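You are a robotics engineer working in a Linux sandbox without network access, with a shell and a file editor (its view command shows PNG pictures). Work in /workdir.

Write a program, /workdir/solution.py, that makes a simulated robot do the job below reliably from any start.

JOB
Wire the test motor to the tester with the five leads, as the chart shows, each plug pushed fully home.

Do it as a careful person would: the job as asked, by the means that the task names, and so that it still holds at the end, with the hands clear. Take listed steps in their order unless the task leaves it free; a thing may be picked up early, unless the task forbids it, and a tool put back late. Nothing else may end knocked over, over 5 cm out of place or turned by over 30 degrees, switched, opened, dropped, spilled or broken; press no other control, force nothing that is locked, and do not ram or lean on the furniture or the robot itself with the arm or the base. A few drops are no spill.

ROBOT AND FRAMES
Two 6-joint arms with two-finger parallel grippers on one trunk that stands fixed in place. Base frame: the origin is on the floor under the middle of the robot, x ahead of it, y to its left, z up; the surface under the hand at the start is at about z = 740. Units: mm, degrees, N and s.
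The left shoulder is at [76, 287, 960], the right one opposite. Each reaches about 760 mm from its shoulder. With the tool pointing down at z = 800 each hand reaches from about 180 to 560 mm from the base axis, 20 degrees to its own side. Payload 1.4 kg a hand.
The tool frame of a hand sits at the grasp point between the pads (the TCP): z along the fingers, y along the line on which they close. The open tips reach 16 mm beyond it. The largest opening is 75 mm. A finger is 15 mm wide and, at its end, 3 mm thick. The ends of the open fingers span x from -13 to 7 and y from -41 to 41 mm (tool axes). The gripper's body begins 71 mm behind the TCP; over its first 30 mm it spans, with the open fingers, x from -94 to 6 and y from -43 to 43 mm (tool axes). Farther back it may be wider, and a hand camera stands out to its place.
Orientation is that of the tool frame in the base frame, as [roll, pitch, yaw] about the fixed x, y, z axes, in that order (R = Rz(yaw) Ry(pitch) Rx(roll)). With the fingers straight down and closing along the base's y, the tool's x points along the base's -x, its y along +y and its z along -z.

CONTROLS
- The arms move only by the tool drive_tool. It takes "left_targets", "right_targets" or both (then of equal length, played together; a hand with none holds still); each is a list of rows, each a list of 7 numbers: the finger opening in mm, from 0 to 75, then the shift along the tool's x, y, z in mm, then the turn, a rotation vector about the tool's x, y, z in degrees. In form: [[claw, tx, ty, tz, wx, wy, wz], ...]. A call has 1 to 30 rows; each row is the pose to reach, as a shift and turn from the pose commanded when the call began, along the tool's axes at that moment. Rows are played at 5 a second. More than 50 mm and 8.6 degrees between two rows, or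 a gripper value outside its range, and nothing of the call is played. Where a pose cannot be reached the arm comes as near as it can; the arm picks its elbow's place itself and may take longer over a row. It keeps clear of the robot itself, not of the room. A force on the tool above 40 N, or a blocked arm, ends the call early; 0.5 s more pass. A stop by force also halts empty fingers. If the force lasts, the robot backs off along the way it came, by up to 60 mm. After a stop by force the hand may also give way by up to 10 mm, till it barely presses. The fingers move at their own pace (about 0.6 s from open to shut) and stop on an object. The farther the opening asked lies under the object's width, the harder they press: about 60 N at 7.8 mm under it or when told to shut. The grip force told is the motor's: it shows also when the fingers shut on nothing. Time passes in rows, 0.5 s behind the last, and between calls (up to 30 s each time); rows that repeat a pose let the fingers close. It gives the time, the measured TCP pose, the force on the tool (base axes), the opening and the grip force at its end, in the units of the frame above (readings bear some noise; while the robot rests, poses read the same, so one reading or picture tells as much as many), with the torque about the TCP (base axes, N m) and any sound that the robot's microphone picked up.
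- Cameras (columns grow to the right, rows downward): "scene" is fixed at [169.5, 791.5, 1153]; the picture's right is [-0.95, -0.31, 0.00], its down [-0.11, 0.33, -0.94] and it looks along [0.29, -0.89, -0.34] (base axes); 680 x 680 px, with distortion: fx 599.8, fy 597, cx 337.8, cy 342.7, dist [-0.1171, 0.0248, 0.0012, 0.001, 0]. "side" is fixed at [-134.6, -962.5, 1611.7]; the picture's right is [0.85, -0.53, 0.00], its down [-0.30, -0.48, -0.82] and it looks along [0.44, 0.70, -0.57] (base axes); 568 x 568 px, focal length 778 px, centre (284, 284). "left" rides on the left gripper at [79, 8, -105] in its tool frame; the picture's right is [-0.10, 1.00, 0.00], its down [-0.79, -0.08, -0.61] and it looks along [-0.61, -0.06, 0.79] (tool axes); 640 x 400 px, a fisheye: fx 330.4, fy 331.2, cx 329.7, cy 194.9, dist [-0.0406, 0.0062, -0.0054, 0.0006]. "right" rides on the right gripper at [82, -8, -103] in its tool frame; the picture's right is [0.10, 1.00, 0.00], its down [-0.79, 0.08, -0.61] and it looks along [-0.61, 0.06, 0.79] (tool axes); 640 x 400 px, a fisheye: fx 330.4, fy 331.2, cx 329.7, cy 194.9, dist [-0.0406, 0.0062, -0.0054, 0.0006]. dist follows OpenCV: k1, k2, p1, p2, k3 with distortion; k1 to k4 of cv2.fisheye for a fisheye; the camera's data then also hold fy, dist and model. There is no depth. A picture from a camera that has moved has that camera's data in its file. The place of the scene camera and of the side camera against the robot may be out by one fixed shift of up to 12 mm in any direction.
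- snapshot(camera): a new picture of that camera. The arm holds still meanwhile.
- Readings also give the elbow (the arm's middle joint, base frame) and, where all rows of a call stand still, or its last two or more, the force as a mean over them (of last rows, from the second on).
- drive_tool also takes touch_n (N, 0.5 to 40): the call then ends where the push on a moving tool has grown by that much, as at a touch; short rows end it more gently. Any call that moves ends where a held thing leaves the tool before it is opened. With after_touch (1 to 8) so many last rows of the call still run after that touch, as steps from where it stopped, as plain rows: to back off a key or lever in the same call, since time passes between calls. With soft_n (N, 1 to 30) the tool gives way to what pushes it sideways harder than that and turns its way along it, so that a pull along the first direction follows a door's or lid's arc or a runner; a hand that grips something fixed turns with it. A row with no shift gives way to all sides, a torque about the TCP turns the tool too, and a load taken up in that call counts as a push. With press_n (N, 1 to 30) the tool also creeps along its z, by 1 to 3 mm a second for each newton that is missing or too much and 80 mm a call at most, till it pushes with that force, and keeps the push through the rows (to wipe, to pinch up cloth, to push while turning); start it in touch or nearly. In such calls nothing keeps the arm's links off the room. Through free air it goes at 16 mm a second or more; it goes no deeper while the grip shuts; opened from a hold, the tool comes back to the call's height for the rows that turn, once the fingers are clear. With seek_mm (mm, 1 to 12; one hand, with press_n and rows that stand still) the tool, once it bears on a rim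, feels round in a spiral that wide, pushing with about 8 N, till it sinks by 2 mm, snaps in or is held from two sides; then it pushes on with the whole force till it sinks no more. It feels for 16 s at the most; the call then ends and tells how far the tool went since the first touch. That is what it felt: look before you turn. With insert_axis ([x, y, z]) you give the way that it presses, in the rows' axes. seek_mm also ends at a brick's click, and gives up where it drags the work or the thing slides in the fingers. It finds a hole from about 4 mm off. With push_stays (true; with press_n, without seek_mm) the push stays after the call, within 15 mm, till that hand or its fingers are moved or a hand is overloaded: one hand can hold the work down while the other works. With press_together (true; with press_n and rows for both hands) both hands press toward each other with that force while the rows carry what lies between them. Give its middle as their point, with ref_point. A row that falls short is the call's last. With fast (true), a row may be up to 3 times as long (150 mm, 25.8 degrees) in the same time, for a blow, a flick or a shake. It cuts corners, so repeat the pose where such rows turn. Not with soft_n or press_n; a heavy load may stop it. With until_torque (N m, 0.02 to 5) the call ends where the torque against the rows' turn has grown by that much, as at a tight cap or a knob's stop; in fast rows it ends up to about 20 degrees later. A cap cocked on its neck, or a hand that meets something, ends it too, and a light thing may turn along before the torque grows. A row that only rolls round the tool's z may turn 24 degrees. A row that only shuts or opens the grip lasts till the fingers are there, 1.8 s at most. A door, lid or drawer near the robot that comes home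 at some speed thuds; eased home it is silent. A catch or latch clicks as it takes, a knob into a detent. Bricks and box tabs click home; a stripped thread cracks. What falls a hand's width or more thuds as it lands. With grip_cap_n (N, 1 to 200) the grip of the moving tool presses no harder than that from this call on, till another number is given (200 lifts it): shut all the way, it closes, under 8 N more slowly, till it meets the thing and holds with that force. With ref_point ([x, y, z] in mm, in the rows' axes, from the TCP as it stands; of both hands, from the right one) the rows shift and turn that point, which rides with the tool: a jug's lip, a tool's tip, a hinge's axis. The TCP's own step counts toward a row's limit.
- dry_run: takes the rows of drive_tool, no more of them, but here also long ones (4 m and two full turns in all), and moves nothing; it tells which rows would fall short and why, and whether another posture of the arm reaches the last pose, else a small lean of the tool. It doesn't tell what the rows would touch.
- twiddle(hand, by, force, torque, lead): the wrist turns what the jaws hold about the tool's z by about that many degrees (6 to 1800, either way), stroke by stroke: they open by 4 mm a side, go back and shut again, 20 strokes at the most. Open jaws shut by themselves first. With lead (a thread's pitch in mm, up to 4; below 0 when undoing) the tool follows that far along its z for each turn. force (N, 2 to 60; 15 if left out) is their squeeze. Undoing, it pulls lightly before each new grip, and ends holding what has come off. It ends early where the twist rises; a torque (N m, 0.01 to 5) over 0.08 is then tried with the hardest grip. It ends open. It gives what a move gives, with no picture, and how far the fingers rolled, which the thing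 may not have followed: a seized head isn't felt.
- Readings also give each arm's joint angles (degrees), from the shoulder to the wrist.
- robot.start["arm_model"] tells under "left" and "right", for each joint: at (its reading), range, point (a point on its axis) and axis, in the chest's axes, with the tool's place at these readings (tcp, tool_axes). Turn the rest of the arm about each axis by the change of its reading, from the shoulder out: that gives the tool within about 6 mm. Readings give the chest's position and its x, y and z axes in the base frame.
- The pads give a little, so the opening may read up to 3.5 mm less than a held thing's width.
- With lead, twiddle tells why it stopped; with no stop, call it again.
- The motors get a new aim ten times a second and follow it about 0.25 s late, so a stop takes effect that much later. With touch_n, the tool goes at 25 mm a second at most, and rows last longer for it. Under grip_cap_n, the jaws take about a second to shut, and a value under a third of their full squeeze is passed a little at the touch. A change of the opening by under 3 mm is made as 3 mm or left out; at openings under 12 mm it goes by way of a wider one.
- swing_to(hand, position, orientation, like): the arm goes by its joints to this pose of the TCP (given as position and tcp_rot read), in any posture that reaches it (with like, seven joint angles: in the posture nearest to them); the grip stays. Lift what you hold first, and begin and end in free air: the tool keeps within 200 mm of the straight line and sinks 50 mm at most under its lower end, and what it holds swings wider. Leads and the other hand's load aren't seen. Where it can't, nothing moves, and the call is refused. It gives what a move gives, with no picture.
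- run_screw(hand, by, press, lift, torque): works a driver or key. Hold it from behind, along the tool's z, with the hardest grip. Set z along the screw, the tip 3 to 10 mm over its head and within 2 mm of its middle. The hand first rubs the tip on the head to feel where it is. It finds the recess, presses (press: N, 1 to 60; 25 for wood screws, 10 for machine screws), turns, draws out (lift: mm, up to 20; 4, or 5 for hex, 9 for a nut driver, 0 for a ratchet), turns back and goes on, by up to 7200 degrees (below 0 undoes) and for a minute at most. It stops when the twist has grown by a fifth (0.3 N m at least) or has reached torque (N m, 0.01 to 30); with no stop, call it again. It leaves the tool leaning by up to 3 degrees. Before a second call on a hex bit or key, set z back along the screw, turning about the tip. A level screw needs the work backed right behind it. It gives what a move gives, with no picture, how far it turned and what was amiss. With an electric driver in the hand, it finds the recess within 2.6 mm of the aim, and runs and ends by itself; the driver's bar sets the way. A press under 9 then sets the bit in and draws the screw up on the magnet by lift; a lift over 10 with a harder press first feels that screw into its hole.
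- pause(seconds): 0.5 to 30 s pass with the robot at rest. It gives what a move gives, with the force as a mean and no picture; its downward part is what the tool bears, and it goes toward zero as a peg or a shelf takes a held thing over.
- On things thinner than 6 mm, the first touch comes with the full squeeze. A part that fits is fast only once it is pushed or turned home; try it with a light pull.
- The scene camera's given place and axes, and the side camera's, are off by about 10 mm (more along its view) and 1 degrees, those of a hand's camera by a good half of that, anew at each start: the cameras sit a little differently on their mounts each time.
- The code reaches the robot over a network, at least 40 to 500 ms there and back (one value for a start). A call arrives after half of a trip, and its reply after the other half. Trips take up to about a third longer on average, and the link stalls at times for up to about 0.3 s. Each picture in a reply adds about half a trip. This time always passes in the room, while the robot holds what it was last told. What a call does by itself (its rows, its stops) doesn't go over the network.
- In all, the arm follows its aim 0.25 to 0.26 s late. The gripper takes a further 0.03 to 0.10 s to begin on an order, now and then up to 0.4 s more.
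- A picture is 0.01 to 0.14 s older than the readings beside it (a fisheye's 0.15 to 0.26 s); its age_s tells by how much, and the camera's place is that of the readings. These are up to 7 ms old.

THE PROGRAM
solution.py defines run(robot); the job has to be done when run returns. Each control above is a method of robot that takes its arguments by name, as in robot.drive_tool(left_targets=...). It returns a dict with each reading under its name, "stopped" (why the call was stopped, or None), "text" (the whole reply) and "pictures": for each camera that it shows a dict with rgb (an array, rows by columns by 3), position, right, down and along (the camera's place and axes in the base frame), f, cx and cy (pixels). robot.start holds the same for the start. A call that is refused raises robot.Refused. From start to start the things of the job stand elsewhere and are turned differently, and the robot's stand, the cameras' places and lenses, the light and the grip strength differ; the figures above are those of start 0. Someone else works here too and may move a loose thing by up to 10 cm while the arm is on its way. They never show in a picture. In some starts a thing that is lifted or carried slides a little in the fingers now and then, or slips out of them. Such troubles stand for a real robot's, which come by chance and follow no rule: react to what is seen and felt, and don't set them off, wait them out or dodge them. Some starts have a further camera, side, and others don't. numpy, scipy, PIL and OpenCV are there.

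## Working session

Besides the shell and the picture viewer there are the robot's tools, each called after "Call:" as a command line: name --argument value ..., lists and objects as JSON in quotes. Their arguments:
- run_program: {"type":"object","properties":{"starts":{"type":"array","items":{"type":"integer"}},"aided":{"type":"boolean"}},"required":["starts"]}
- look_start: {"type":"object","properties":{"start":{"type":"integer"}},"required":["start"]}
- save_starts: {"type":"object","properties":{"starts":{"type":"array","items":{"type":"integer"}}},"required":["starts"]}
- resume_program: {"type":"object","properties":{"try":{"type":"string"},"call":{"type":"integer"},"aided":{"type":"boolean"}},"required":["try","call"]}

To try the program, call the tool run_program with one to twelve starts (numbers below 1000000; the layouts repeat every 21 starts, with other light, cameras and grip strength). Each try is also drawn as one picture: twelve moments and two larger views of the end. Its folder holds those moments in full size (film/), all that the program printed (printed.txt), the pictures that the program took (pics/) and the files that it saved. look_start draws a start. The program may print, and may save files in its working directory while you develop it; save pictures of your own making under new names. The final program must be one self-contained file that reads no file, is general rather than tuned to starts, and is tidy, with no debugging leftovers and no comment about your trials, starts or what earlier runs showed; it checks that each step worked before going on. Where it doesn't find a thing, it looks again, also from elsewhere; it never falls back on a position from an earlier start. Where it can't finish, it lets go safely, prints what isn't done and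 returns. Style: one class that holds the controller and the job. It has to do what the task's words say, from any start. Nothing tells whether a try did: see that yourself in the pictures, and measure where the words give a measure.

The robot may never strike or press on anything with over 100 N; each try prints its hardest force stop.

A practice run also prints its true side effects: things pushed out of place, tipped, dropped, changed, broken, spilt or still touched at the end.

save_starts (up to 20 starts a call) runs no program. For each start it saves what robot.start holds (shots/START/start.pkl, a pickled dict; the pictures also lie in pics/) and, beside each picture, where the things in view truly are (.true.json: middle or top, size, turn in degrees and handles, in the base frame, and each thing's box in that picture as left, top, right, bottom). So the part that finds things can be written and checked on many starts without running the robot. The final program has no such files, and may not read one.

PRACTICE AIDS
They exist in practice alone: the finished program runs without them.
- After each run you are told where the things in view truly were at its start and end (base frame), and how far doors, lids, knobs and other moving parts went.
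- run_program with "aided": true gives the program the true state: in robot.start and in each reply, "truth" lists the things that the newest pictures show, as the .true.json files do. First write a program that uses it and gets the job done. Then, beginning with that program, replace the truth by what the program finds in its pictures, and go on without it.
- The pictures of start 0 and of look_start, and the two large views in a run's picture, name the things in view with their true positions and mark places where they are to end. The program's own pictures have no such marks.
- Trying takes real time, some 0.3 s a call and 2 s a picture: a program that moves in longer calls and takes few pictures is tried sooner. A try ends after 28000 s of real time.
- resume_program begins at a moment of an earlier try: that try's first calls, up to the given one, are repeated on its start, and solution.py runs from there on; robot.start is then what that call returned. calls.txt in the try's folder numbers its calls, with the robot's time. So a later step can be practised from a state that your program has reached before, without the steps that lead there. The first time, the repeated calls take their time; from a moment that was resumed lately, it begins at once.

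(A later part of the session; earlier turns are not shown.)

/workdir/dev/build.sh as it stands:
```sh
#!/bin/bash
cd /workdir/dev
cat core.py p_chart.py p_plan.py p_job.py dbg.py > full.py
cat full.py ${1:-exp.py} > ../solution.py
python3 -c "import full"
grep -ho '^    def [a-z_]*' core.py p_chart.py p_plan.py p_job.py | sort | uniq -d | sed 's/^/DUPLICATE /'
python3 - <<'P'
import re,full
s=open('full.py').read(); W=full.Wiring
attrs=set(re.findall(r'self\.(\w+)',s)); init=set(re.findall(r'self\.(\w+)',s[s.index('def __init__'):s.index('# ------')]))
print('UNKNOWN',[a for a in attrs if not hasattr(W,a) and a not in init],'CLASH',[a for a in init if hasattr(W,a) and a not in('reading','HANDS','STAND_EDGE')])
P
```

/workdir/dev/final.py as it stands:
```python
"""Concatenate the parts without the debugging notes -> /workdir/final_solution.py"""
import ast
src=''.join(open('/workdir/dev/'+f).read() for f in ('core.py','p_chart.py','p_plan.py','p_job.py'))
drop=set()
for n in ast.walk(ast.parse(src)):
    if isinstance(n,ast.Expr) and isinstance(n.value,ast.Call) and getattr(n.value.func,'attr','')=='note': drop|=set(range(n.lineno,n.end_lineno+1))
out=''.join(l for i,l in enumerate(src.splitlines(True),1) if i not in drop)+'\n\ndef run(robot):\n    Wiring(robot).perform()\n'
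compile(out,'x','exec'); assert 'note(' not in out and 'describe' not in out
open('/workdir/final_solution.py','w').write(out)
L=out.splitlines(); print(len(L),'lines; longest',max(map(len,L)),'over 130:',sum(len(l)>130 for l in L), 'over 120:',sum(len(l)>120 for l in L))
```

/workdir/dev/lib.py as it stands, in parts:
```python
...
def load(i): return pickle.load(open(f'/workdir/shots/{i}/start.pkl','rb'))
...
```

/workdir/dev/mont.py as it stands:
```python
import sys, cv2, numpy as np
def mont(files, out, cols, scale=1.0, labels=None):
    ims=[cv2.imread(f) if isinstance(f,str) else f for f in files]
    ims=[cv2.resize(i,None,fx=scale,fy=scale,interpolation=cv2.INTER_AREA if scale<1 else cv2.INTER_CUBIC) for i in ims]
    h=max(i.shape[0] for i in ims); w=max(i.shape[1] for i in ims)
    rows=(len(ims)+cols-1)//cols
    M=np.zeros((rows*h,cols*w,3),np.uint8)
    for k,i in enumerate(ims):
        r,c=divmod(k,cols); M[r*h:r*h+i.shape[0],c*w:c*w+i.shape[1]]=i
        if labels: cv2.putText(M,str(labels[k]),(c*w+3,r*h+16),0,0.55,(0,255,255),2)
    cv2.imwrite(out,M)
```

```bash
cd /workdir/dev; ./build.sh; python3 final.py && cp ../final_solution.py ../solution.py; cd ..; cp solution.py sol_054.py; diff sol_046.py sol_054.py; grep -n "truth\|open(\|imwrite\|note(\|pickle" solution.py | head -3
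```

```text
UNKNOWN [] CLASH []
1781 lines; longest 120 over 130: 0 over 120: 0
1196a1197
>         job.overlaid = max(self.covers(view, colour, plug, (5, 31), (-3, 3), (0, 7))) > 0.05
1200a1202,1209
>     def covers(self, view, colour, pose, *box):
>         """For each of the other leads, the share that it covers in the picture of a box given in a pose's axes."""
>         zone = self.showing(view, [np.array(list(itertools.product(*box))) @ pose[0].T + pose[1]])
>         zone *= cv2.erode(self.past_hand(view), np.ones((7, 7)))
>         masks = [cv2.morphologyEx(self.mask(view.rgb, other), cv2.MORPH_OPEN, np.ones((3, 3)))
>                  for other in self.COLOURS if other != colour]
>         return np.sum(masks * zone, axis=(1, 2)) / max(zone.sum(), 1)
> 
1221c1230
<     def take(self, hand, plug, grasp):
---
>     def take(self, hand, plug, grasp, overlaid):
1240a1250,1251
>         if held and overlaid and self.holding(hand):
>             pose = self.draw_back(hand, held, pose)
1248a1260,1272
>     def draw_back(self, hand, held, pose):
>         """Slide a plug just taken out from under the lead that lies across its pin; returns the pose to lift from."""
>         R, p = self.compose(pose, held)
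>         back = -self.unit(R[:, 0] * [1, 1, 0])
>         for length in (45, 35, 25):
>             goal = pose[0], pose[1] + length * back
>             room = self.distance(p + np.outer([length + 30], back), self.panel_boxes())[0]
>             if min(room, self.clearance([goal], 12)[0], self.margin(hand, goal, self.hover(goal, 12))) > 2:
>                 self.ease(hand, self.raised(pose, 5))
>                 self.ease(hand, self.raised(goal, 5), 6)
>                 return goal
>         return pose
> 
1410c1434
<         """Measure hand and plug before the socket; tells whether the plug still sits well enough in the fingers."""
---
>         """Measure hand and plug before the socket; tells whether the plug is held well, with no lead over its pin."""
1412c1436,1439
<         return self.follow_plug(view, task)
---
>         plug = self.compose(view.tool, task.held)
>         sides = [self.covers(view, task.colour, plug, (15, 31), span, (-8, 10)) for span in ((14, 30), (-30, -14))]
>         draped = np.min(sides, axis=0).max() > 0.04 and self.failures[task.key] % 3 < 2
>         return not draped and self.follow_plug(view, task)
1671c1698
<         held = self.take(hand, job.plug, grasp)
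---
>         held = self.take(hand, job.plug, grasp, job.overlaid)
```

Call:
run_program --starts '[400,401,402,403,404,405,406,407,408,409,410,411]'

```text
start 400: the program ran to its end; ended at 773 s after 470 calls; force stops 0; side effects: none; picture: runs/054_start400/film.png
truly, at the start (base frame, mm): brown lead middle [444.0, 2.0, 743.0]; brown plug middle [462.0, 275.0, 746.0], turned -45.0 degrees; brown plug middle [408.0, -269.0, 747.0], turned 76.0 degrees; blue lead middle [294.0, -87.0, 742.0]; blue plug middle [303.0, 186.0, 746.0], turned -16.0 degrees; blue plug middle [286.0, -361.0, 746.0], turned -165.0 degrees; green lead middle [507.0, -137.0, 742.0]; green plug middle [486.0, 137.0, 746.0], turned -4.0 degrees; green plug middle [528.0, -410.0, 746.0], turned -158.0 degrees; red lead middle [428.0, -93.0, 742.0]; red plug middle [426.0, 180.0, 746.0], turned -2.0 degrees; red plug middle [437.0, -365.0, 746.0], turned -169.0 degrees; yellow lead middle [382.0, -165.0, 742.0]; yellow plug middle [373.0, 109.0, 746.0], turned -168.0 degrees; yellow plug middle [390.0, -439.0, 746.0], turned -6.0 degrees
truly, at the end (base frame, mm): brown lead middle [399.0, -43.0, 758.0]; brown plug middle [519.0, 125.0, 785.0], turned -101.0 degrees; brown plug middle [519.0, -192.0, 785.0], turned -86.0 degrees; blue lead middle [393.0, -68.0, 759.0]; blue plug middle [519.0, 80.0, 785.0], turned 91.0 degrees; blue plug middle [519.0, -147.0, 785.0], turned 83.0 degrees; green lead middle [412.0, -151.0, 756.0]; green plug middle [519.0, 35.0, 785.0], turned -90.0 degrees; green plug middle [519.0, -327.0, 785.0], turned -58.0 degrees; red lead middle [395.0, -121.0, 758.0]; red plug middle [519.0, -10.0, 785.0], turned 89.0 degrees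; red plug middle [519.0, -282.0, 785.0], turned 67.0 degrees; yellow lead middle [378.0, -148.0, 759.0]; yellow plug middle [519.0, -55.0, 785.0], turned -85.0 degrees; yellow plug middle [519.0, -237.0, 785.0], turned 97.0 degrees; yellow t-shirt middle [525.0, -736.0, 775.0], its own corners (two of the hem, then the upper outer ends) [[530.0, -656.0, 742.0], [548.0, -732.0, 741.0], [427.0, -753.0, 741.0], [598.0, -676.0, 743.0]], the middle of its top edge [472.0, -828.0, 742.0], 17% lying open

start 401: the program ran to its end; ended at 1060 s after 590 calls; force stops 0; side effects: none; picture: runs/054_start401/film.png
truly, at the start (base frame, mm): brown lead middle [378.0, -31.0, 742.0]; brown plug middle [352.0, 242.0, 746.0], turned -19.0 degrees; brown plug middle [403.0, -304.0, 746.0], turned -32.0 degrees; blue lead middle [192.0, -171.0, 742.0]; blue plug middle [179.0, 103.0, 746.0], turned -9.0 degrees; blue plug middle [205.0, -445.0, 746.0], turned -148.0 degrees; green lead middle [364.0, -182.0, 742.0]; green plug middle [353.0, 92.0, 746.0], turned -6.0 degrees; green plug middle [375.0, -456.0, 746.0], turned -160.0 degrees; red lead middle [250.0, -74.0, 743.0]; red plug middle [258.0, 199.0, 746.0], turned -178.0 degrees; red plug middle [201.0, -338.0, 750.0], turned -37.0 degrees; yellow lead middle [264.0, -164.0, 743.0]; yellow plug middle [288.0, 107.0, 746.0], turned -7.0 degrees; yellow plug middle [246.0, -435.0, 746.0], turned -19.0 degrees
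truly, at the end (base frame, mm): brown lead middle [304.0, -72.0, 759.0]; brown plug middle [419.0, 75.0, 785.0], turned 92.0 degrees; brown plug middle [419.0, -242.0, 785.0], turned 89.0 degrees; blue lead middle [292.0, -113.0, 759.0]; blue plug middle [419.0, 30.0, 785.0], turned 90.0 degrees; blue plug middle [419.0, -197.0, 785.0], turned 90.0 degrees; green lead middle [310.0, -195.0, 757.0]; green plug middle [419.0, -15.0, 785.0], turned -166.0 degrees; green plug middle [419.0, -377.0, 785.0], turned 89.0 degrees; red lead middle [309.0, -159.0, 758.0]; red plug middle [419.0, -60.0, 785.0], turned 89.0 degrees; red plug middle [419.0, -332.0, 785.0], turned 89.0 degrees; yellow lead middle [278.0, -196.0, 759.0]; yellow plug middle [419.0, -105.0, 785.0], turned -91.0 degrees; yellow plug middle [419.0, -287.0, 785.0], turned 90.0 degrees; yellow t-shirt middle [425.0, -786.0, 775.0], its own corners (two of the hem, then the upper outer ends) [[430.0, -706.0, 742.0], [448.0, -782.0, 741.0], [327.0, -803.0, 741.0], [498.0, -726.0, 743.0]], the middle of its top edge [372.0, -878.0, 742.0], 17% lying open

start 402: the program ran to its end; ended at 1394 s after 758 calls; force stops 0; side effects: none; picture: runs/054_start402/film.png
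truly, at the start (base frame, mm): brown lead middle [410.0, -254.0, 742.0]; brown plug middle [387.0, 19.0, 746.0], turned -161.0 degrees; brown plug middle [431.0, -526.0, 746.0], turned -4.0 degrees; blue lead middle [241.0, -79.0, 742.0]; blue plug middle [281.0, 192.0, 746.0], turned -22.0 degrees; blue plug middle [203.0, -350.0, 746.0], turned -172.0 degrees; green lead middle [370.0, -113.0, 742.0]; green plug middle [345.0, 160.0, 746.0], turned -3.0 degrees; green plug middle [380.0, -387.0, 746.0], turned -170.0 degrees; red lead middle [202.0, -169.0, 742.0]; red plug middle [220.0, 104.0, 746.0], turned -48.0 degrees; red plug middle [183.0, -443.0, 746.0], turned -148.0 degrees; yellow lead middle [319.0, -230.0, 742.0]; yellow plug middle [279.0, 41.0, 746.0], turned -155.0 degrees; yellow plug middle [358.0, -502.0, 746.0], turned -3.0 degrees
truly, at the end (base frame, mm): brown lead middle [309.0, -110.0, 757.0]; brown plug middle [419.0, 75.0, 785.0], turned 90.0 degrees; brown plug middle [418.0, -242.0, 785.0], turned 91.0 degrees; blue lead middle [284.0, -89.0, 760.0]; blue plug middle [419.0, 30.0, 785.0], turned -111.0 degrees; blue plug middle [418.0, -197.0, 785.0], turned 88.0 degrees; green lead middle [310.0, -184.0, 759.0]; green plug middle [419.0, -15.0, 785.0], turned 91.0 degrees; green plug middle [419.0, -377.0, 785.0], turned 85.0 degrees; red lead middle [288.0, -196.0, 759.0]; red plug middle [419.0, -60.0, 785.0], turned 90.0 degrees; red plug middle [419.0, -332.0, 785.0], turned 90.0 degrees; yellow lead middle [280.0, -210.0, 764.0]; yellow plug middle [419.0, -105.0, 785.0], turned -85.0 degrees; yellow plug middle [419.0, -287.0, 785.0], turned 90.0 degrees; yellow t-shirt middle [425.0, -786.0, 775.0], its own corners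 (two of the hem, then the upper outer ends) [[430.0, -706.0, 742.0], [448.0, -782.0, 741.0], [327.0, -803.0, 741.0], [498.0, -726.0, 743.0]], the middle of its top edge [372.0, -878.0, 742.0], 17% lying open

start 403: the program ran to its end; ended at 1493 s after 852 calls; force stops 0; side effects: none; picture: runs/054_start403/film.png
truly, at the start (base frame, mm): brown lead middle [430.0, -164.0, 742.0]; brown plug middle [432.0, 110.0, 746.0], turned -25.0 degrees; brown plug middle [428.0, -438.0, 746.0], turned -38.0 degrees; blue lead middle [246.0, 69.0, 742.0]; blue plug middle [249.0, 343.0, 746.0], turned -15.0 degrees; blue plug middle [243.0, -205.0, 746.0], turned -164.0 degrees; green lead middle [404.0, -82.0, 742.0]; green plug middle [417.0, 191.0, 746.0], turned -11.0 degrees; green plug middle [392.0, -356.0, 746.0], turned -165.0 degrees; red lead middle [272.0, -47.0, 742.0]; red plug middle [266.0, 227.0, 746.0], turned -43.0 degrees; red plug middle [278.0, -321.0, 746.0], turned -143.0 degrees; yellow lead middle [333.0, -59.0, 742.0]; yellow plug middle [324.0, 215.0, 746.0], turned -161.0 degrees; yellow plug middle [341.0, -333.0, 746.0], turned -10.0 degrees
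truly, at the end (base frame, mm): brown lead middle [362.0, -17.0, 758.0]; brown plug middle [469.0, 175.0, 785.0], turned 126.0 degrees; brown plug middle [469.0, -142.0, 785.0], turned 92.0 degrees; blue lead middle [336.0, 11.0, 757.0]; blue plug middle [469.0, 130.0, 785.0], turned -90.0 degrees; blue plug middle [469.0, -97.0, 785.0], turned 108.0 degrees; green lead middle [361.0, -86.0, 756.0]; green plug middle [469.0, 85.0, 785.0], turned -92.0 degrees; green plug middle [469.0, -277.0, 785.0], turned -114.0 degrees; red lead middle [344.0, -72.0, 758.0]; red plug middle [469.0, 40.0, 785.0], turned -111.0 degrees; red plug middle [468.0, -232.0, 785.0], turned -74.0 degrees; yellow lead middle [329.0, -84.0, 759.0]; yellow plug middle [469.0, -5.0, 785.0], turned -88.0 degrees; yellow plug middle [469.0, -187.0, 785.0], turned -4.0 degrees; yellow t-shirt middle [475.0, -686.0, 775.0], its own corners (two of the hem, then the upper outer ends) [[480.0, -606.0, 742.0], [498.0, -682.0, 741.0], [377.0, -703.0, 741.0], [548.0, -626.0, 743.0]], the middle of its top edge [422.0, -778.0, 742.0], 17% lying open

start 404: the program ran to its end; ended at 1381 s after 746 calls; force stops 0; side effects: none; picture: runs/054_start404/film.png
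truly, at the start (base frame, mm): brown lead middle [314.0, -15.0, 743.0]; brown plug middle [307.0, 252.0, 746.0], turned 1.0 degrees; brown plug middle [303.0, -282.0, 746.0], turned 173.0 degrees; blue lead middle [182.0, -90.0, 742.0]; blue plug middle [185.0, 184.0, 746.0], turned -15.0 degrees; blue plug middle [179.0, -364.0, 746.0], turned -164.0 degrees; green lead middle [370.0, -152.0, 744.0]; green plug middle [395.0, 118.0, 746.0], turned -4.0 degrees; green plug middle [342.0, -420.0, 746.0], turned 180.0 degrees; red lead middle [249.0, -149.0, 742.0]; red plug middle [246.0, 125.0, 746.0], turned -172.0 degrees; red plug middle [253.0, -423.0, 746.0], turned -154.0 degrees; yellow lead middle [294.0, -52.0, 745.0]; yellow plug middle [253.0, 210.0, 746.0], turned 179.0 degrees; yellow plug middle [370.0, -310.0, 747.0], turned 9.0 degrees
truly, at the end (base frame, mm): brown lead middle [319.0, -55.0, 766.0]; brown plug middle [419.0, 125.0, 785.0], turned -92.0 degrees; brown plug middle [419.0, -192.0, 785.0], turned 92.0 degrees; blue lead middle [302.0, -80.0, 762.0]; blue plug middle [419.0, 80.0, 785.0], turned -88.0 degrees; blue plug middle [419.0, -147.0, 785.0], turned 87.0 degrees; green lead middle [309.0, -148.0, 757.0]; green plug middle [419.0, 35.0, 785.0], turned 90.0 degrees; green plug middle [419.0, -327.0, 785.0], turned 90.0 degrees; red lead middle [290.0, -148.0, 762.0]; red plug middle [419.0, -10.0, 785.0], turned -90.0 degrees; red plug middle [419.0, -282.0, 785.0], turned -90.0 degrees; yellow lead middle [296.0, -109.0, 761.0]; yellow plug middle [419.0, -55.0, 785.0], turned -90.0 degrees; yellow plug middle [419.0, -237.0, 785.0], turned -91.0 degrees; yellow t-shirt middle [425.0, -736.0, 775.0], its own corners (two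 of the hem, then the upper outer ends) [[430.0, -656.0, 742.0], [448.0, -731.0, 741.0], [327.0, -753.0, 741.0], [498.0, -676.0, 743.0]], the middle of its top edge [373.0, -828.0, 742.0], 17% lying open

start 405: the program ran to its end; ended at 4911 s after 2777 calls; force stops 1, the hardest at 42 N; side effects: none; picture: runs/054_start405/film.png
truly, at the start (base frame, mm): brown lead middle [500.0, -168.0, 742.0]; brown plug middle [523.0, 103.0, 746.0], turned -10.0 degrees; brown plug middle [487.0, -441.0, 746.0], turned -156.0 degrees; blue lead middle [293.0, 4.0, 742.0]; blue plug middle [297.0, 278.0, 746.0], turned -15.0 degrees; blue plug middle [288.0, -270.0, 746.0], turned -165.0 degrees; green lead middle [485.0, 11.0, 743.0]; green plug middle [537.0, 279.0, 746.0], turned -13.0 degrees; green plug middle [435.0, -259.0, 746.0], turned 173.0 degrees; red lead middle [329.0, -100.0, 742.0]; red plug middle [329.0, 174.0, 746.0], turned -44.0 degrees; red plug middle [329.0, -374.0, 746.0], turned -144.0 degrees; yellow lead middle [435.0, 46.0, 742.0]; yellow plug middle [379.0, 313.0, 746.0], turned -155.0 degrees; yellow plug middle [489.0, -222.0, 746.0], turned 4.0 degrees
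truly, at the end (base frame, mm): brown lead middle [426.0, -22.0, 762.0]; brown plug middle [519.0, 175.0, 785.0], turned 91.0 degrees; brown plug middle [519.0, -142.0, 785.0], turned 92.0 degrees; blue lead middle [390.0, 9.0, 758.0]; blue plug middle [519.0, 130.0, 785.0], turned -98.0 degrees; blue plug middle [519.0, -97.0, 785.0], turned -55.0 degrees; green lead middle [372.0, -11.0, 752.0]; green plug middle [519.0, 85.0, 785.0], turned 87.0 degrees; green plug middle [433.0, 35.0, 758.0], turned 127.0 degrees; red lead middle [361.0, 35.0, 764.0]; red plug middle [519.0, 40.0, 785.0], turned -98.0 degrees; red plug middle [308.0, -169.0, 747.0], turned 21.0 degrees; yellow lead middle [389.0, -106.0, 762.0]; yellow plug middle [519.0, -5.0, 785.0], turned 94.0 degrees; yellow plug middle [519.0, -187.0, 785.0], turned 0.0 degrees; yellow t-shirt middle [525.0, -686.0, 775.0], its own corners (two of the hem, then the upper outer ends) [[530.0, -606.0, 742.0], [548.0, -682.0, 741.0], [427.0, -703.0, 741.0], [598.0, -626.0, 743.0]], the middle of its top edge [472.0, -778.0, 742.0], 17% lying open
Not done: socket 5 from the left on the motor has no plug fully home.
Not done: socket 4 from the left on the motor has no plug fully home.

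start 406: the program ran to its end; ended at 1053 s after 591 calls; force stops 0; side effects: none; picture: runs/054_start406/film.png
truly, at the start (base frame, mm): brown lead middle [399.0, 105.0, 742.0]; brown plug middle [383.0, 379.0, 746.0], turned -21.0 degrees; brown plug middle [415.0, -168.0, 746.0], turned -34.0 degrees; blue lead middle [311.0, -88.0, 742.0]; blue plug middle [315.0, 186.0, 746.0], turned -15.0 degrees; blue plug middle [307.0, -362.0, 746.0], turned -164.0 degrees; green lead middle [503.0, -44.0, 743.0]; green plug middle [470.0, 225.0, 746.0], turned 9.0 degrees; green plug middle [505.0, -314.0, 746.0], turned -159.0 degrees; red lead middle [327.0, 131.0, 742.0]; red plug middle [304.0, 404.0, 746.0], turned -39.0 degrees; red plug middle [350.0, -142.0, 746.0], turned -139.0 degrees; yellow lead middle [494.0, 54.0, 742.0]; yellow plug middle [509.0, 322.0, 746.0], turned -169.0 degrees; yellow plug middle [488.0, -216.0, 746.0], turned 0.0 degrees
truly, at the end (base frame, mm): brown lead middle [398.0, 68.0, 758.0]; brown plug middle [519.0, 225.0, 785.0], turned -73.0 degrees; brown plug middle [519.0, -92.0, 785.0], turned -87.0 degrees; blue lead middle [401.0, 19.0, 761.0]; blue plug middle [519.0, 180.0, 785.0], turned 27.0 degrees; blue plug middle [519.0, -47.0, 785.0], turned 92.0 degrees; green lead middle [414.0, -55.0, 758.0]; green plug middle [519.0, 135.0, 785.0], turned -133.0 degrees; green plug middle [519.0, -227.0, 785.0], turned 90.0 degrees; red lead middle [391.0, -31.0, 760.0]; red plug middle [519.0, 90.0, 785.0], turned -80.0 degrees; red plug middle [519.0, -182.0, 785.0], turned -75.0 degrees; yellow lead middle [437.0, 3.0, 760.0]; yellow plug middle [519.0, 45.0, 785.0], turned 88.0 degrees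; yellow plug middle [519.0, -137.0, 785.0], turned -77.0 degrees; yellow t-shirt middle [525.0, -636.0, 775.0], its own corners (two of the hem, then the upper outer ends) [[530.0, -556.0, 742.0], [548.0, -631.0, 741.0], [427.0, -653.0, 741.0], [598.0, -576.0, 743.0]], the middle of its top edge [473.0, -728.0, 742.0], 17% lying open

start 407: the program ran to its end; ended at 2019 s after 962 calls; force stops 0; side effects: none; picture: runs/054_start407/film.png
truly, at the start (base frame, mm): brown lead middle [374.0, 110.0, 744.0]; brown plug middle [330.0, 381.0, 746.0], turned -171.0 degrees; brown plug middle [415.0, -162.0, 746.0], turned 9.0 degrees; blue lead middle [359.0, -108.0, 743.0]; blue plug middle [349.0, 165.0, 747.0], turned 178.0 degrees; blue plug middle [377.0, -382.0, 747.0], turned 2.0 degrees; green lead middle [495.0, 73.0, 742.0]; green plug middle [484.0, 347.0, 746.0], turned -6.0 degrees; green plug middle [506.0, -201.0, 746.0], turned -160.0 degrees; red lead middle [373.0, 109.0, 744.0]; red plug middle [399.0, 374.0, 746.0], turned -3.0 degrees; red plug middle [346.0, -156.0, 746.0], turned 10.0 degrees; yellow lead middle [374.0, -14.0, 742.0]; yellow plug middle [365.0, 260.0, 746.0], turned 4.0 degrees; yellow plug middle [378.0, -288.0, 746.0], turned -177.0 degrees
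truly, at the end (base frame, mm): brown lead middle [397.0, 65.0, 759.0]; brown plug middle [519.0, 225.0, 785.0], turned 90.0 degrees; brown plug middle [519.0, -92.0, 785.0], turned 89.0 degrees; blue lead middle [418.0, 3.0, 765.0]; blue plug middle [519.0, 180.0, 785.0], turned 90.0 degrees; blue plug middle [519.0, -47.0, 785.0], turned 86.0 degrees; green lead middle [410.0, -43.0, 756.0]; green plug middle [519.0, 135.0, 785.0], turned 116.0 degrees; green plug middle [519.0, -227.0, 785.0], turned -89.0 degrees; red lead middle [391.0, -29.0, 759.0]; red plug middle [519.0, 90.0, 785.0], turned 92.0 degrees; red plug middle [519.0, -182.0, 785.0], turned 86.0 degrees; yellow lead middle [393.0, -33.0, 766.0]; yellow plug middle [519.0, 45.0, 785.0], turned 91.0 degrees; yellow plug middle [519.0, -137.0, 785.0], turned -90.0 degrees; yellow t-shirt middle [525.0, -636.0, 775.0], its own corners (two of the hem, then the upper outer ends) [[530.0, -556.0, 742.0], [548.0, -631.0, 741.0], [427.0, -653.0, 741.0], [598.0, -576.0, 743.0]], the middle of its top edge [473.0, -728.0, 742.0], 17% lying open

start 408: the program ran to its end; ended at 871 s after 537 calls; force stops 0; side effects: none; picture: runs/054_start408/film.png
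truly, at the start (base frame, mm): brown lead middle [434.0, 69.0, 742.0]; brown plug middle [459.0, 341.0, 746.0], turned -6.0 degrees; brown plug middle [415.0, -204.0, 747.0], turned -178.0 degrees; blue lead middle [288.0, 40.0, 742.0]; blue plug middle [292.0, 314.0, 746.0], turned -15.0 degrees; blue plug middle [284.0, -234.0, 746.0], turned -164.0 degrees; green lead middle [479.0, -33.0, 742.0]; green plug middle [469.0, 240.0, 746.0], turned -3.0 degrees; green plug middle [486.0, -306.0, 746.0], turned -11.0 degrees; red lead middle [397.0, -130.0, 742.0]; red plug middle [336.0, 137.0, 746.0], turned -129.0 degrees; red plug middle [458.0, -397.0, 746.0], turned -151.0 degrees; yellow lead middle [460.0, 90.0, 747.0]; yellow plug middle [406.0, 359.0, 746.0], turned -171.0 degrees; yellow plug middle [485.0, -183.0, 746.0], turned 8.0 degrees
truly, at the end (base frame, mm): brown lead middle [399.0, 67.0, 758.0]; brown plug middle [519.0, 225.0, 785.0], turned 85.0 degrees; brown plug middle [519.0, -92.0, 785.0], turned -85.0 degrees; blue lead middle [386.0, 60.0, 759.0]; blue plug middle [519.0, 180.0, 785.0], turned 88.0 degrees; blue plug middle [519.0, -47.0, 785.0], turned -87.0 degrees; green lead middle [412.0, -47.0, 757.0]; green plug middle [519.0, 135.0, 785.0], turned -94.0 degrees; green plug middle [519.0, -227.0, 785.0], turned 105.0 degrees; red lead middle [389.0, -45.0, 759.0]; red plug middle [519.0, 90.0, 785.0], turned -92.0 degrees; red plug middle [519.0, -182.0, 785.0], turned 94.0 degrees; yellow lead middle [397.0, 1.0, 762.0]; yellow plug middle [519.0, 45.0, 785.0], turned 90.0 degrees; yellow plug middle [519.0, -137.0, 785.0], turned 90.0 degrees; yellow t-shirt middle [525.0, -636.0, 775.0], its own corners (two of the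 hem, then the upper outer ends) [[530.0, -556.0, 742.0], [548.0, -632.0, 741.0], [427.0, -653.0, 741.0], [598.0, -576.0, 743.0]], the middle of its top edge [472.0, -728.0, 742.0], 17% lying open

start 409: the program ran to its end; ended at 1010 s after 554 calls; force stops 0; side effects: none; picture: runs/054_start409/film.png
truly, at the start (base frame, mm): brown lead middle [447.0, 34.0, 742.0]; brown plug middle [440.0, 302.0, 746.0], turned -172.0 degrees; brown plug middle [431.0, -230.0, 746.0], turned -5.0 degrees; blue lead middle [238.0, -126.0, 742.0]; blue plug middle [232.0, 148.0, 746.0], turned -13.0 degrees; blue plug middle [244.0, -400.0, 746.0], turned -162.0 degrees; green lead middle [414.0, -94.0, 743.0]; green plug middle [434.0, 177.0, 746.0], turned -20.0 degrees; green plug middle [389.0, -366.0, 746.0], turned -5.0 degrees; red lead middle [326.0, 8.0, 742.0]; red plug middle [352.0, 280.0, 746.0], turned -50.0 degrees; red plug middle [300.0, -265.0, 746.0], turned -149.0 degrees; yellow lead middle [428.0, -37.0, 745.0]; yellow plug middle [389.0, 230.0, 746.0], turned -168.0 degrees; yellow plug middle [454.0, -308.0, 746.0], turned 11.0 degrees
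truly, at the end (base frame, mm): brown lead middle [360.0, -23.0, 766.0]; brown plug middle [469.0, 125.0, 785.0], turned 94.0 degrees; brown plug middle [469.0, -192.0, 785.0], turned 89.0 degrees; blue lead middle [354.0, -85.0, 760.0]; blue plug middle [469.0, 80.0, 785.0], turned -93.0 degrees; blue plug middle [469.0, -147.0, 785.0], turned -49.0 degrees; green lead middle [362.0, -143.0, 760.0]; green plug middle [469.0, 35.0, 785.0], turned -89.0 degrees; green plug middle [469.0, -327.0, 785.0], turned -94.0 degrees; red lead middle [373.0, -122.0, 767.0]; red plug middle [469.0, -10.0, 785.0], turned -95.0 degrees; red plug middle [468.0, -282.0, 785.0], turned -87.0 degrees; yellow lead middle [363.0, -152.0, 762.0]; yellow plug middle [469.0, -55.0, 785.0], turned 92.0 degrees; yellow plug middle [469.0, -237.0, 785.0], turned 91.0 degrees; yellow t-shirt middle [475.0, -736.0, 775.0], its own corners (two of the hem, then the upper outer ends) [[480.0, -656.0, 742.0], [498.0, -731.0, 741.0], [377.0, -753.0, 741.0], [548.0, -676.0, 743.0]], the middle of its top edge [423.0, -828.0, 742.0], 17% lying open

start 410: the program ran to its end; ended at 1553 s after 774 calls; force stops 0; side effects: none; picture: runs/054_start410/film.png
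truly, at the start (base frame, mm): brown lead middle [390.0, -101.0, 742.0]; brown plug middle [399.0, 173.0, 746.0], turned -24.0 degrees; brown plug middle [380.0, -375.0, 746.0], turned -48.0 degrees; blue lead middle [200.0, -195.0, 742.0]; blue plug middle [208.0, 78.0, 746.0], turned -16.0 degrees; blue plug middle [193.0, -469.0, 746.0], turned -165.0 degrees; green lead middle [397.0, -238.0, 743.0]; green plug middle [359.0, 26.0, 746.0], turned -180.0 degrees; green plug middle [428.0, -507.0, 746.0], turned -173.0 degrees; red lead middle [252.0, -125.0, 742.0]; red plug middle [253.0, 149.0, 746.0], turned -44.0 degrees; red plug middle [251.0, -399.0, 746.0], turned -144.0 degrees; yellow lead middle [342.0, -162.0, 742.0]; yellow plug middle [348.0, 111.0, 746.0], turned -177.0 degrees; yellow plug middle [337.0, -436.0, 746.0], turned -4.0 degrees
truly, at the end (base frame, mm): brown lead middle [306.0, -89.0, 760.0]; brown plug middle [419.0, 75.0, 785.0], turned 90.0 degrees; brown plug middle [419.0, -242.0, 785.0], turned 72.0 degrees; blue lead middle [284.0, -83.0, 758.0]; blue plug middle [419.0, 30.0, 785.0], turned -91.0 degrees; blue plug middle [418.0, -197.0, 785.0], turned 89.0 degrees; green lead middle [310.0, -205.0, 758.0]; green plug middle [419.0, -15.0, 785.0], turned 97.0 degrees; green plug middle [419.0, -377.0, 785.0], turned 92.0 degrees; red lead middle [299.0, -179.0, 763.0]; red plug middle [419.0, -60.0, 785.0], turned -105.0 degrees; red plug middle [418.0, -332.0, 785.0], turned -91.0 degrees; yellow lead middle [347.0, -167.0, 766.0]; yellow plug middle [419.0, -105.0, 785.0], turned -93.0 degrees; yellow plug middle [419.0, -287.0, 785.0], turned 90.0 degrees; yellow t-shirt middle [425.0, -786.0, 775.0], its own corners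 (two of the hem, then the upper outer ends) [[430.0, -706.0, 742.0], [448.0, -782.0, 741.0], [327.0, -803.0, 741.0], [498.0, -726.0, 743.0]], the middle of its top edge [372.0, -878.0, 742.0], 17% lying open

start 411: the program ran to its end; ended at 843 s after 438 calls; force stops 0; side effects: none; picture: runs/054_start411/film.png
truly, at the start (base frame, mm): brown lead middle [411.0, -87.0, 742.0]; brown plug middle [397.0, 187.0, 746.0], turned -32.0 degrees; brown plug middle [424.0, -361.0, 746.0], turned -36.0 degrees; blue lead middle [297.0, -135.0, 742.0]; blue plug middle [310.0, 138.0, 746.0], turned -17.0 degrees; blue plug middle [283.0, -409.0, 746.0], turned -166.0 degrees; green lead middle [483.0, -222.0, 743.0]; green plug middle [454.0, 45.0, 746.0], turned 179.0 degrees; green plug middle [526.0, -490.0, 746.0], turned -171.0 degrees; red lead middle [462.0, -248.0, 742.0]; red plug middle [491.0, 25.0, 746.0], turned -164.0 degrees; red plug middle [438.0, -521.0, 746.0], turned -168.0 degrees; yellow lead middle [395.0, -215.0, 742.0]; yellow plug middle [401.0, 58.0, 746.0], turned 178.0 degrees; yellow plug middle [389.0, -489.0, 746.0], turned -11.0 degrees
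truly, at the end (base frame, mm): brown lead middle [397.0, -85.0, 759.0]; brown plug middle [519.0, 75.0, 785.0], turned -85.0 degrees; brown plug middle [519.0, -242.0, 785.0], turned 86.0 degrees; blue lead middle [384.0, -88.0, 759.0]; blue plug middle [519.0, 30.0, 785.0], turned -84.0 degrees; blue plug middle [519.0, -197.0, 785.0], turned -62.0 degrees; green lead middle [407.0, -198.0, 758.0]; green plug middle [519.0, -15.0, 785.0], turned 92.0 degrees; green plug middle [519.0, -377.0, 785.0], turned 90.0 degrees; red lead middle [400.0, -200.0, 760.0]; red plug middle [519.0, -60.0, 785.0], turned -90.0 degrees; red plug middle [519.0, -332.0, 785.0], turned 101.0 degrees; yellow lead middle [382.0, -193.0, 758.0]; yellow plug middle [519.0, -105.0, 785.0], turned -96.0 degrees; yellow plug middle [519.0, -287.0, 785.0], turned 96.0 degrees; yellow t-shirt middle [525.0, -786.0, 775.0], its own corners (two of the hem, then the upper outer ends) [[530.0, -706.0, 742.0], [548.0, -782.0, 741.0], [427.0, -803.0, 741.0], [598.0, -726.0, 743.0]], the middle of its top edge [472.0, -878.0, 742.0], 17% lying open
```

```bash
cd /workdir; cmp solution.py sol_054.py && echo same; wc solution.py; ls runs | tail -15; ls runs/054_start405; cat runs/054_start405/printed.txt | tail -30
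```

```text
same
  1781  12095 101912 solution.py
053_start342
053_start345
053_start351
054_start400
054_start401
054_start402
054_start403
054_start404
054_start405
054_start406
054_start407
054_start408
054_start409
054_start410
054_start411
calls.txt
film
film.png
pics
printed.txt
solution.py
Not done: socket 5 from the left on the motor has no plug fully home.
Not done: socket 4 from the left on the motor has no plug fully home.
```

View /workdir/runs/054_start405/film.png

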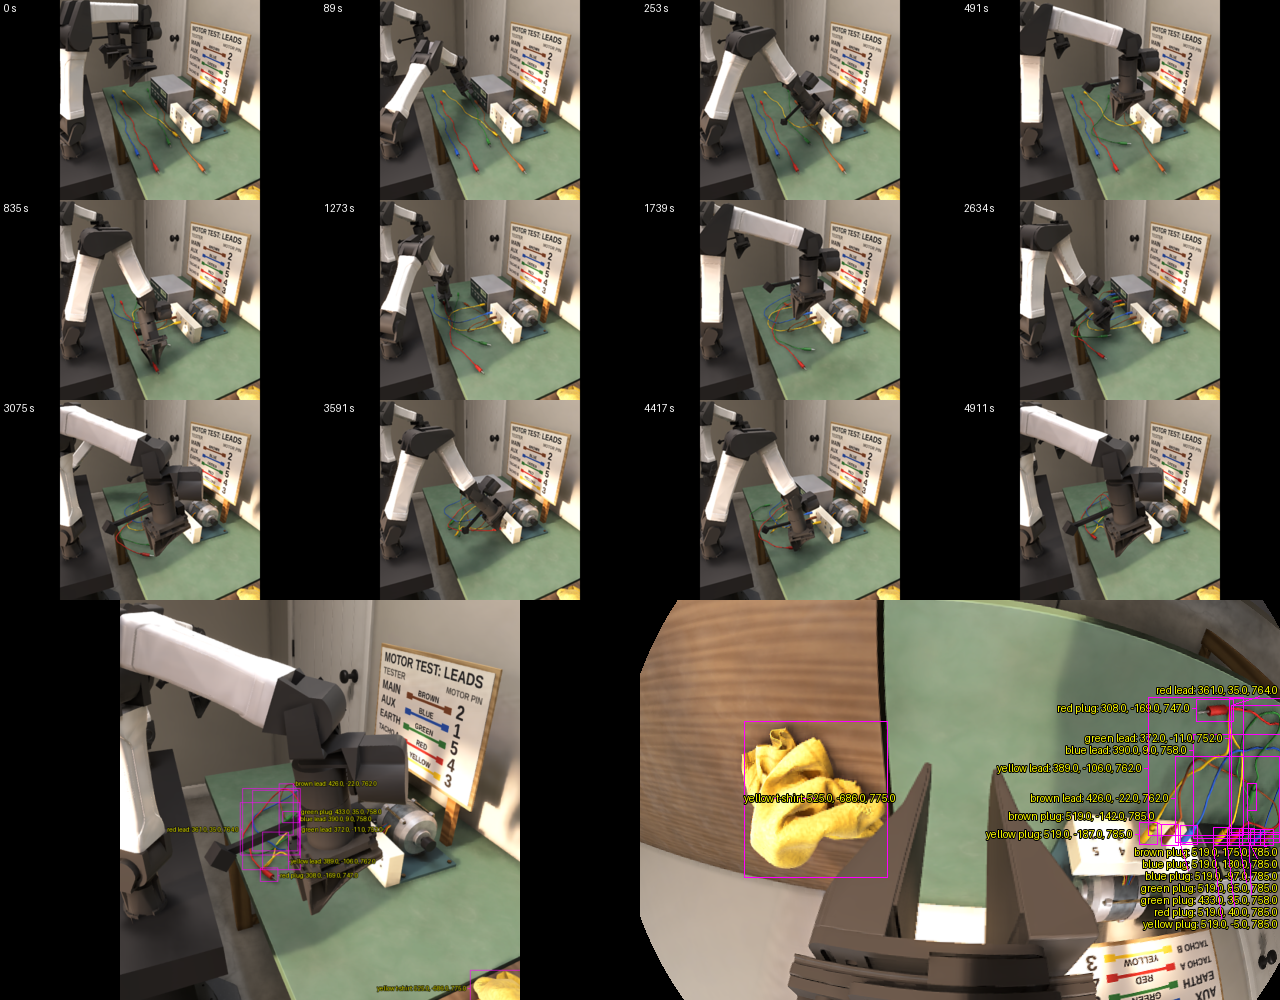

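```bash
cd /workdir; cat dev/sheet.py; ls runs/054_start405/pics | wc -l; ls runs/054_start405/pics | sed 's/.*_//' | sort | uniq -c; head -5 runs/054_start405/calls.txt | cut -c1-300; grep -n -i "stop" runs/054_start405/calls.txt | head -20 | cut -c1-250; ls runs/054_start405/film
```

```text
from off import *
import os,json
# sheet.py RUN kind cols scale from to step : kind = over (first overview) | held
def info(f):
    j=json.load(open(f[:-4]+'.json')); return np.array(j['position']),np.array(j['along'])
fs=sorted([f for f in glob.glob(sorted(glob.glob('/workdir/runs/%s*'%sys.argv[1]))[-1]+'/pics/*.png') if 'left' in f or 'right' in f],key=lambda f:int(os.path.basename(f).split('_')[0]))
num=lambda f:int(os.path.basename(f).split('_')[0])
if __name__=='__main__':
    side=sys.argv[2]; lo,hi,st=map(int,sys.argv[5:8])
    sel=[f for f in fs if side in f and lo<=num(f)<=hi and info(f)[0][2]>1030 and abs(info(f)[1][2]+.79)<.04]
    P=np.array([info(f)[0] for f in sel]); m=np.median(P,0); sel=[f for f,p in zip(sel,P) if np.linalg.norm(p-m)<25][::st]
    print(len(sel)); x0,x1=(120,560) if side=='left' else (0,440)
    mont([(255*(cv2.imread(f)[::-1,::-1][90:330,x0:x1]/255.)**.75).astype(np.uint8) for f in sel[:24]],'/workdir/view/a.png',int(sys.argv[3]),float(sys.argv[4]),[str(num(f)) for f in sel])
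1240
    229 left.json
    229 left.png
    389 right.json
    389 right.png
      1 scene.json
      1 scene.png
      1 side.json
      1 side.png
1 3.5 s drive_tool
2 3.6 s snapshot
3 6.6 s drive_tool
4 6.8 s snapshot
5 9.5 s drive_tool
00_0s.png
01_89s.png
02_253s.png
03_491s.png
04_835s.png
05_1273s.png
06_1739s.png
07_2634s.png
08_3075s.png
09_3591s.png
10_4417s.png
11_4911s.png
```

```bash
cd /workdir/dev; python3 - <<'EOF'
from off import *
import os,json,glob
fs=sorted([f for f in glob.glob('/workdir/runs/054_start405/pics/*.png') if 'left' in f or 'right' in f],key=lambda f:int(os.path.basename(f).split('_')[0]))
num=lambda f:int(os.path.basename(f).split('_')[0])
for f in fs[::6]:
    j=json.load(open(f[:-4]+'.json'))
    print(os.path.basename(f),np.round(j['position']),np.round(j['along'],2))
EOF
python3 sheet.py 054_start405 right 4 0.72 0 1500 1; cp ../view/a.png ../view/a_r.png; python3 sheet.py 054_start405 left 4 0.72 0 1500 1
```

```text
000_left.png [ 181.   94. 1130.] [ 0.62 -0.06 -0.78]
012_left.png [ 284.   94. 1009.] [ 0.84 -0.07 -0.54]
027_left.png [311. 120. 964.] [ 0.94 -0.29  0.19]
041_right.png [ 268. -284.  930.] [0.89 0.38 0.26]
055_left.png [ 259.  228. 1061.] [ 0.62 -0.06 -0.78]
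073_left.png [ 256.  228. 1062.] [ 0.62 -0.08 -0.78]
091_left.png [ 333.  181. 1048.] [ 0.69 -0.08 -0.72]
105_left.png [ 306.   72. 1024.] [ 0.76 -0.08 -0.64]
122_left.png [ 256.  231. 1064.] [ 0.62 -0.08 -0.78]
163_right.png [ 350. -187.  820.] [ 1.    0.02 -0.09]
182_left.png [ 260.  230. 1061.] [ 0.61 -0.08 -0.79]
225_right.png [ 261. -342. 1058.] [ 0.65  0.03 -0.76]
254_right.png [ 321. -282.  835.] [ 0.99  0.04 -0.14]
279_left.png [ 330.  182. 1047.] [ 0.68 -0.07 -0.73]
318_left.png [ 259.  232. 1063.] [ 0.61 -0.08 -0.79]
342_left.png [347. -96. 828.] [ 0.98 -0.04 -0.18]
360_left.png [ 260.  226. 1059.] [ 0.62 -0.05 -0.79]
393_left.png [ 329.  183. 1047.] [ 0.69 -0.08 -0.72]
434_right.png [ 450. -293.  824.] [ 0.24 -0.96 -0.15]
461_right.png [ 330. -154.  825.] [ 0.98  0.14 -0.15]
481_left.png [366. 143. 814.] [ 0.11  0.97 -0.21]
500_left.png [354.  -1. 823.] [ 0.98 -0.04 -0.17]
533_right.png [ 313. -235.  811.] [ 0.09 -0.98 -0.15]
559_right.png [ 304. -229.  814.] [ 0.15 -0.98 -0.16]
596_right.png [ 327. -422.  913.] [-0.06  0.42 -0.9 ]
640_right.png [ 320. -239.  835.] [ 0.99  0.03 -0.13]
690_left.png [ 259.  228. 1056.] [ 0.6  -0.08 -0.8 ]
719_right.png [346.  40. 828.] [ 0.99  0.07 -0.14]
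760_right.png [324.  40. 840.] [ 0.99  0.1  -0.12]
797_left.png [345.  42. 824.] [ 0.98 -0.05 -0.18]
817_left.png [384.  45. 919.] [ 0.87 -0.04 -0.49]
839_left.png [345.  90. 823.] [ 0.98 -0.05 -0.18]
866_left.png [328. 132. 830.] [ 0.99 -0.05 -0.16]
893_right.png [ 302. -167.  818.] [ 0.77 -0.62 -0.14]
917_right.png [ 340. -282.  827.] [ 0.99  0.02 -0.14]
955_right.png [ 342. -282.  826.] [ 0.99  0.02 -0.14]
994_left.png [ 256.  230. 1062.] [ 0.62 -0.08 -0.78]
1031_right.png [ 257. -343. 1060.] [ 0.65  0.04 -0.76]
1060_right.png [ 328. -232.  819.] [ 0.25 -0.96 -0.16]
1095_right.png [ 256. -342. 1060.] [ 0.65  0.03 -0.76]
1128_left.png [387.  48. 820.] [ 0.3   0.93 -0.2 ]
1157_left.png [384. 185. 916.] [ 0.87 -0.05 -0.5 ]
1181_right.png [ 377. -197.  917.] [ 0.87  0.05 -0.49]
1200_left.png [382. 140. 915.] [ 0.84 -0.08 -0.53]
1223_right.png [ 328. -294. 1044.] [ 0.7   0.05 -0.71]
1236_right.png [ 305. -179. 1017.] [ 0.79  0.06 -0.61]
1260_left.png [ 328.  182. 1046.] [ 0.69 -0.07 -0.72]
1273_left.png [ 306.   71. 1022.] [ 0.76 -0.08 -0.64]
1296_right.png [ 259. -344. 1057.] [ 0.64  0.06 -0.77]
1321_right.png [ 344. -286.  826.] [ 0.99  0.04 -0.14]
1345_right.png [ 238. -151.  816.] [ 0.64 -0.75 -0.16]
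1396_right.png [ 258. -342. 1057.] [ 0.64  0.04 -0.77]
1424_right.png [ 336. -282.  828.] [ 0.99  0.01 -0.15]
1448_right.png [ 284. -206.  902.] [ 0.52 -0.11 -0.85]
1496_right.png [ 257. -342. 1060.] [ 0.66  0.04 -0.75]
1530_right.png [ 250. -169.  899.] [ 0.53 -0.08 -0.85]
1572_right.png [ 319. -283.  835.] [ 0.99  0.04 -0.13]
1595_left.png [ 257.  230. 1063.] [ 0.62 -0.07 -0.78]
1632_right.png [ 329. -332.  914.] [-0.25  0.35 -0.91]
1670_right.png [ 334. -238.  835.] [ 0.99  0.04 -0.13]
1705_right.png [ 231. -240.  862.] [ 0.66 -0.52 -0.55]
1747_left.png [ 260.  228. 1061.] [ 0.62 -0.08 -0.78]
1779_left.png [ 258.  230. 1060.] [ 0.62 -0.08 -0.78]
1798_right.png [376. -11. 921.] [ 0.88  0.06 -0.47]
1818_left.png [ 258.  226. 1060.] [ 0.62 -0.08 -0.78]
1830_left.png [ 296.  357. 1049.] [ 0.59 -0.07 -0.81]
1852_right.png [ 259. -344. 1056.] [ 0.63  0.06 -0.77]
1864_right.png [ 298. -473. 1049.] [ 0.61  0.04 -0.79]
1878_right.png [ 392. -281.  878.] [-0.52  0.54 -0.66]
1915_left.png [ 257.  229. 1062.] [ 0.62 -0.08 -0.78]
1956_right.png [228. -26. 811.] [ 0.86 -0.49 -0.15]
1969_right.png [ 346. -281.  814.] [ 1.    0.02 -0.07]
2006_left.png [263. -38. 868.] [ 0.67 -0.43 -0.6 ]
2050_left.png [ 257.  228. 1062.] [ 0.62 -0.08 -0.78]
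2095_right.png [ 262. -114.  811.] [ 0.65 -0.75 -0.15]
2112_right.png [ 354. -248.  837.] [ 0.97  0.12 -0.23]
2135_left.png [ 262.  228. 1058.] [ 0.61 -0.07 -0.79]
2154_right.png [ 354. -282.  824.] [ 0.99  0.04 -0.13]
2177_right.png [ 255. -343. 1060.] [ 0.65  0.03 -0.76]
2214_right.png [ 254. -347. 1059.] [ 0.66  0.05 -0.75]
2251_right.png [ 377. -241.  919.] [ 0.88  0.04 -0.48]
2270_left.png [382.  92. 914.] [ 0.85 -0.07 -0.53]
2285_left.png [ 327.  181. 1047.] [ 0.69 -0.07 -0.72]
2297_left.png [ 308.   69. 1025.] [ 0.76 -0.07 -0.64]
2320_right.png [ 325. -292. 1048.] [ 0.71  0.05 -0.7 ]
2334_right.png [ 304. -178. 1017.] [ 0.78  0.07 -0.62]
2356_left.png [ 260.  227. 1056.] [ 0.61 -0.05 -0.79]
2395_left.png [355. 148. 866.] [ 0.4  -0.69 -0.6 ]
2440_left.png [ 259.  231. 1060.] [ 0.62 -0.08 -0.78]
2486_right.png [ 242. -178.  812.] [ 0.85 -0.51 -0.14]
2514_right.png [ 292. -244.  894.] [ 0.51 -0.12 -0.85]
2556_left.png [ 257.  230. 1061.] [ 0.62 -0.08 -0.78]
2607_right.png [214. 104. 812.] [ 0.96  0.25 -0.14]
2635_right.png [ 261. -344. 1057.] [ 0.65  0.03 -0.76]
2664_right.png [ 376. -288.  919.] [ 0.87  0.04 -0.49]
2689_right.png [373. -11. 921.] [ 0.88  0.06 -0.47]
2709_right.png [ 257. -344. 1061.] [ 0.65  0.05 -0.76]
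2721_right.png [ 298. -474. 1047.] [ 0.61  0.04 -0.79]
2743_left.png [ 260.  227. 1057.] [ 0.6  -0.08 -0.79]
2755_left.png [ 294.  358. 1047.] [ 0.59 -0.07 -0.81]
2770_left.png [349. 149. 870.] [-0.56 -0.54 -0.63]
2806_right.png [319. -16. 810.] [ 0.78  0.6  -0.15]
2836_right.png [375. -10. 920.] [ 0.88  0.06 -0.46]
41
41
```

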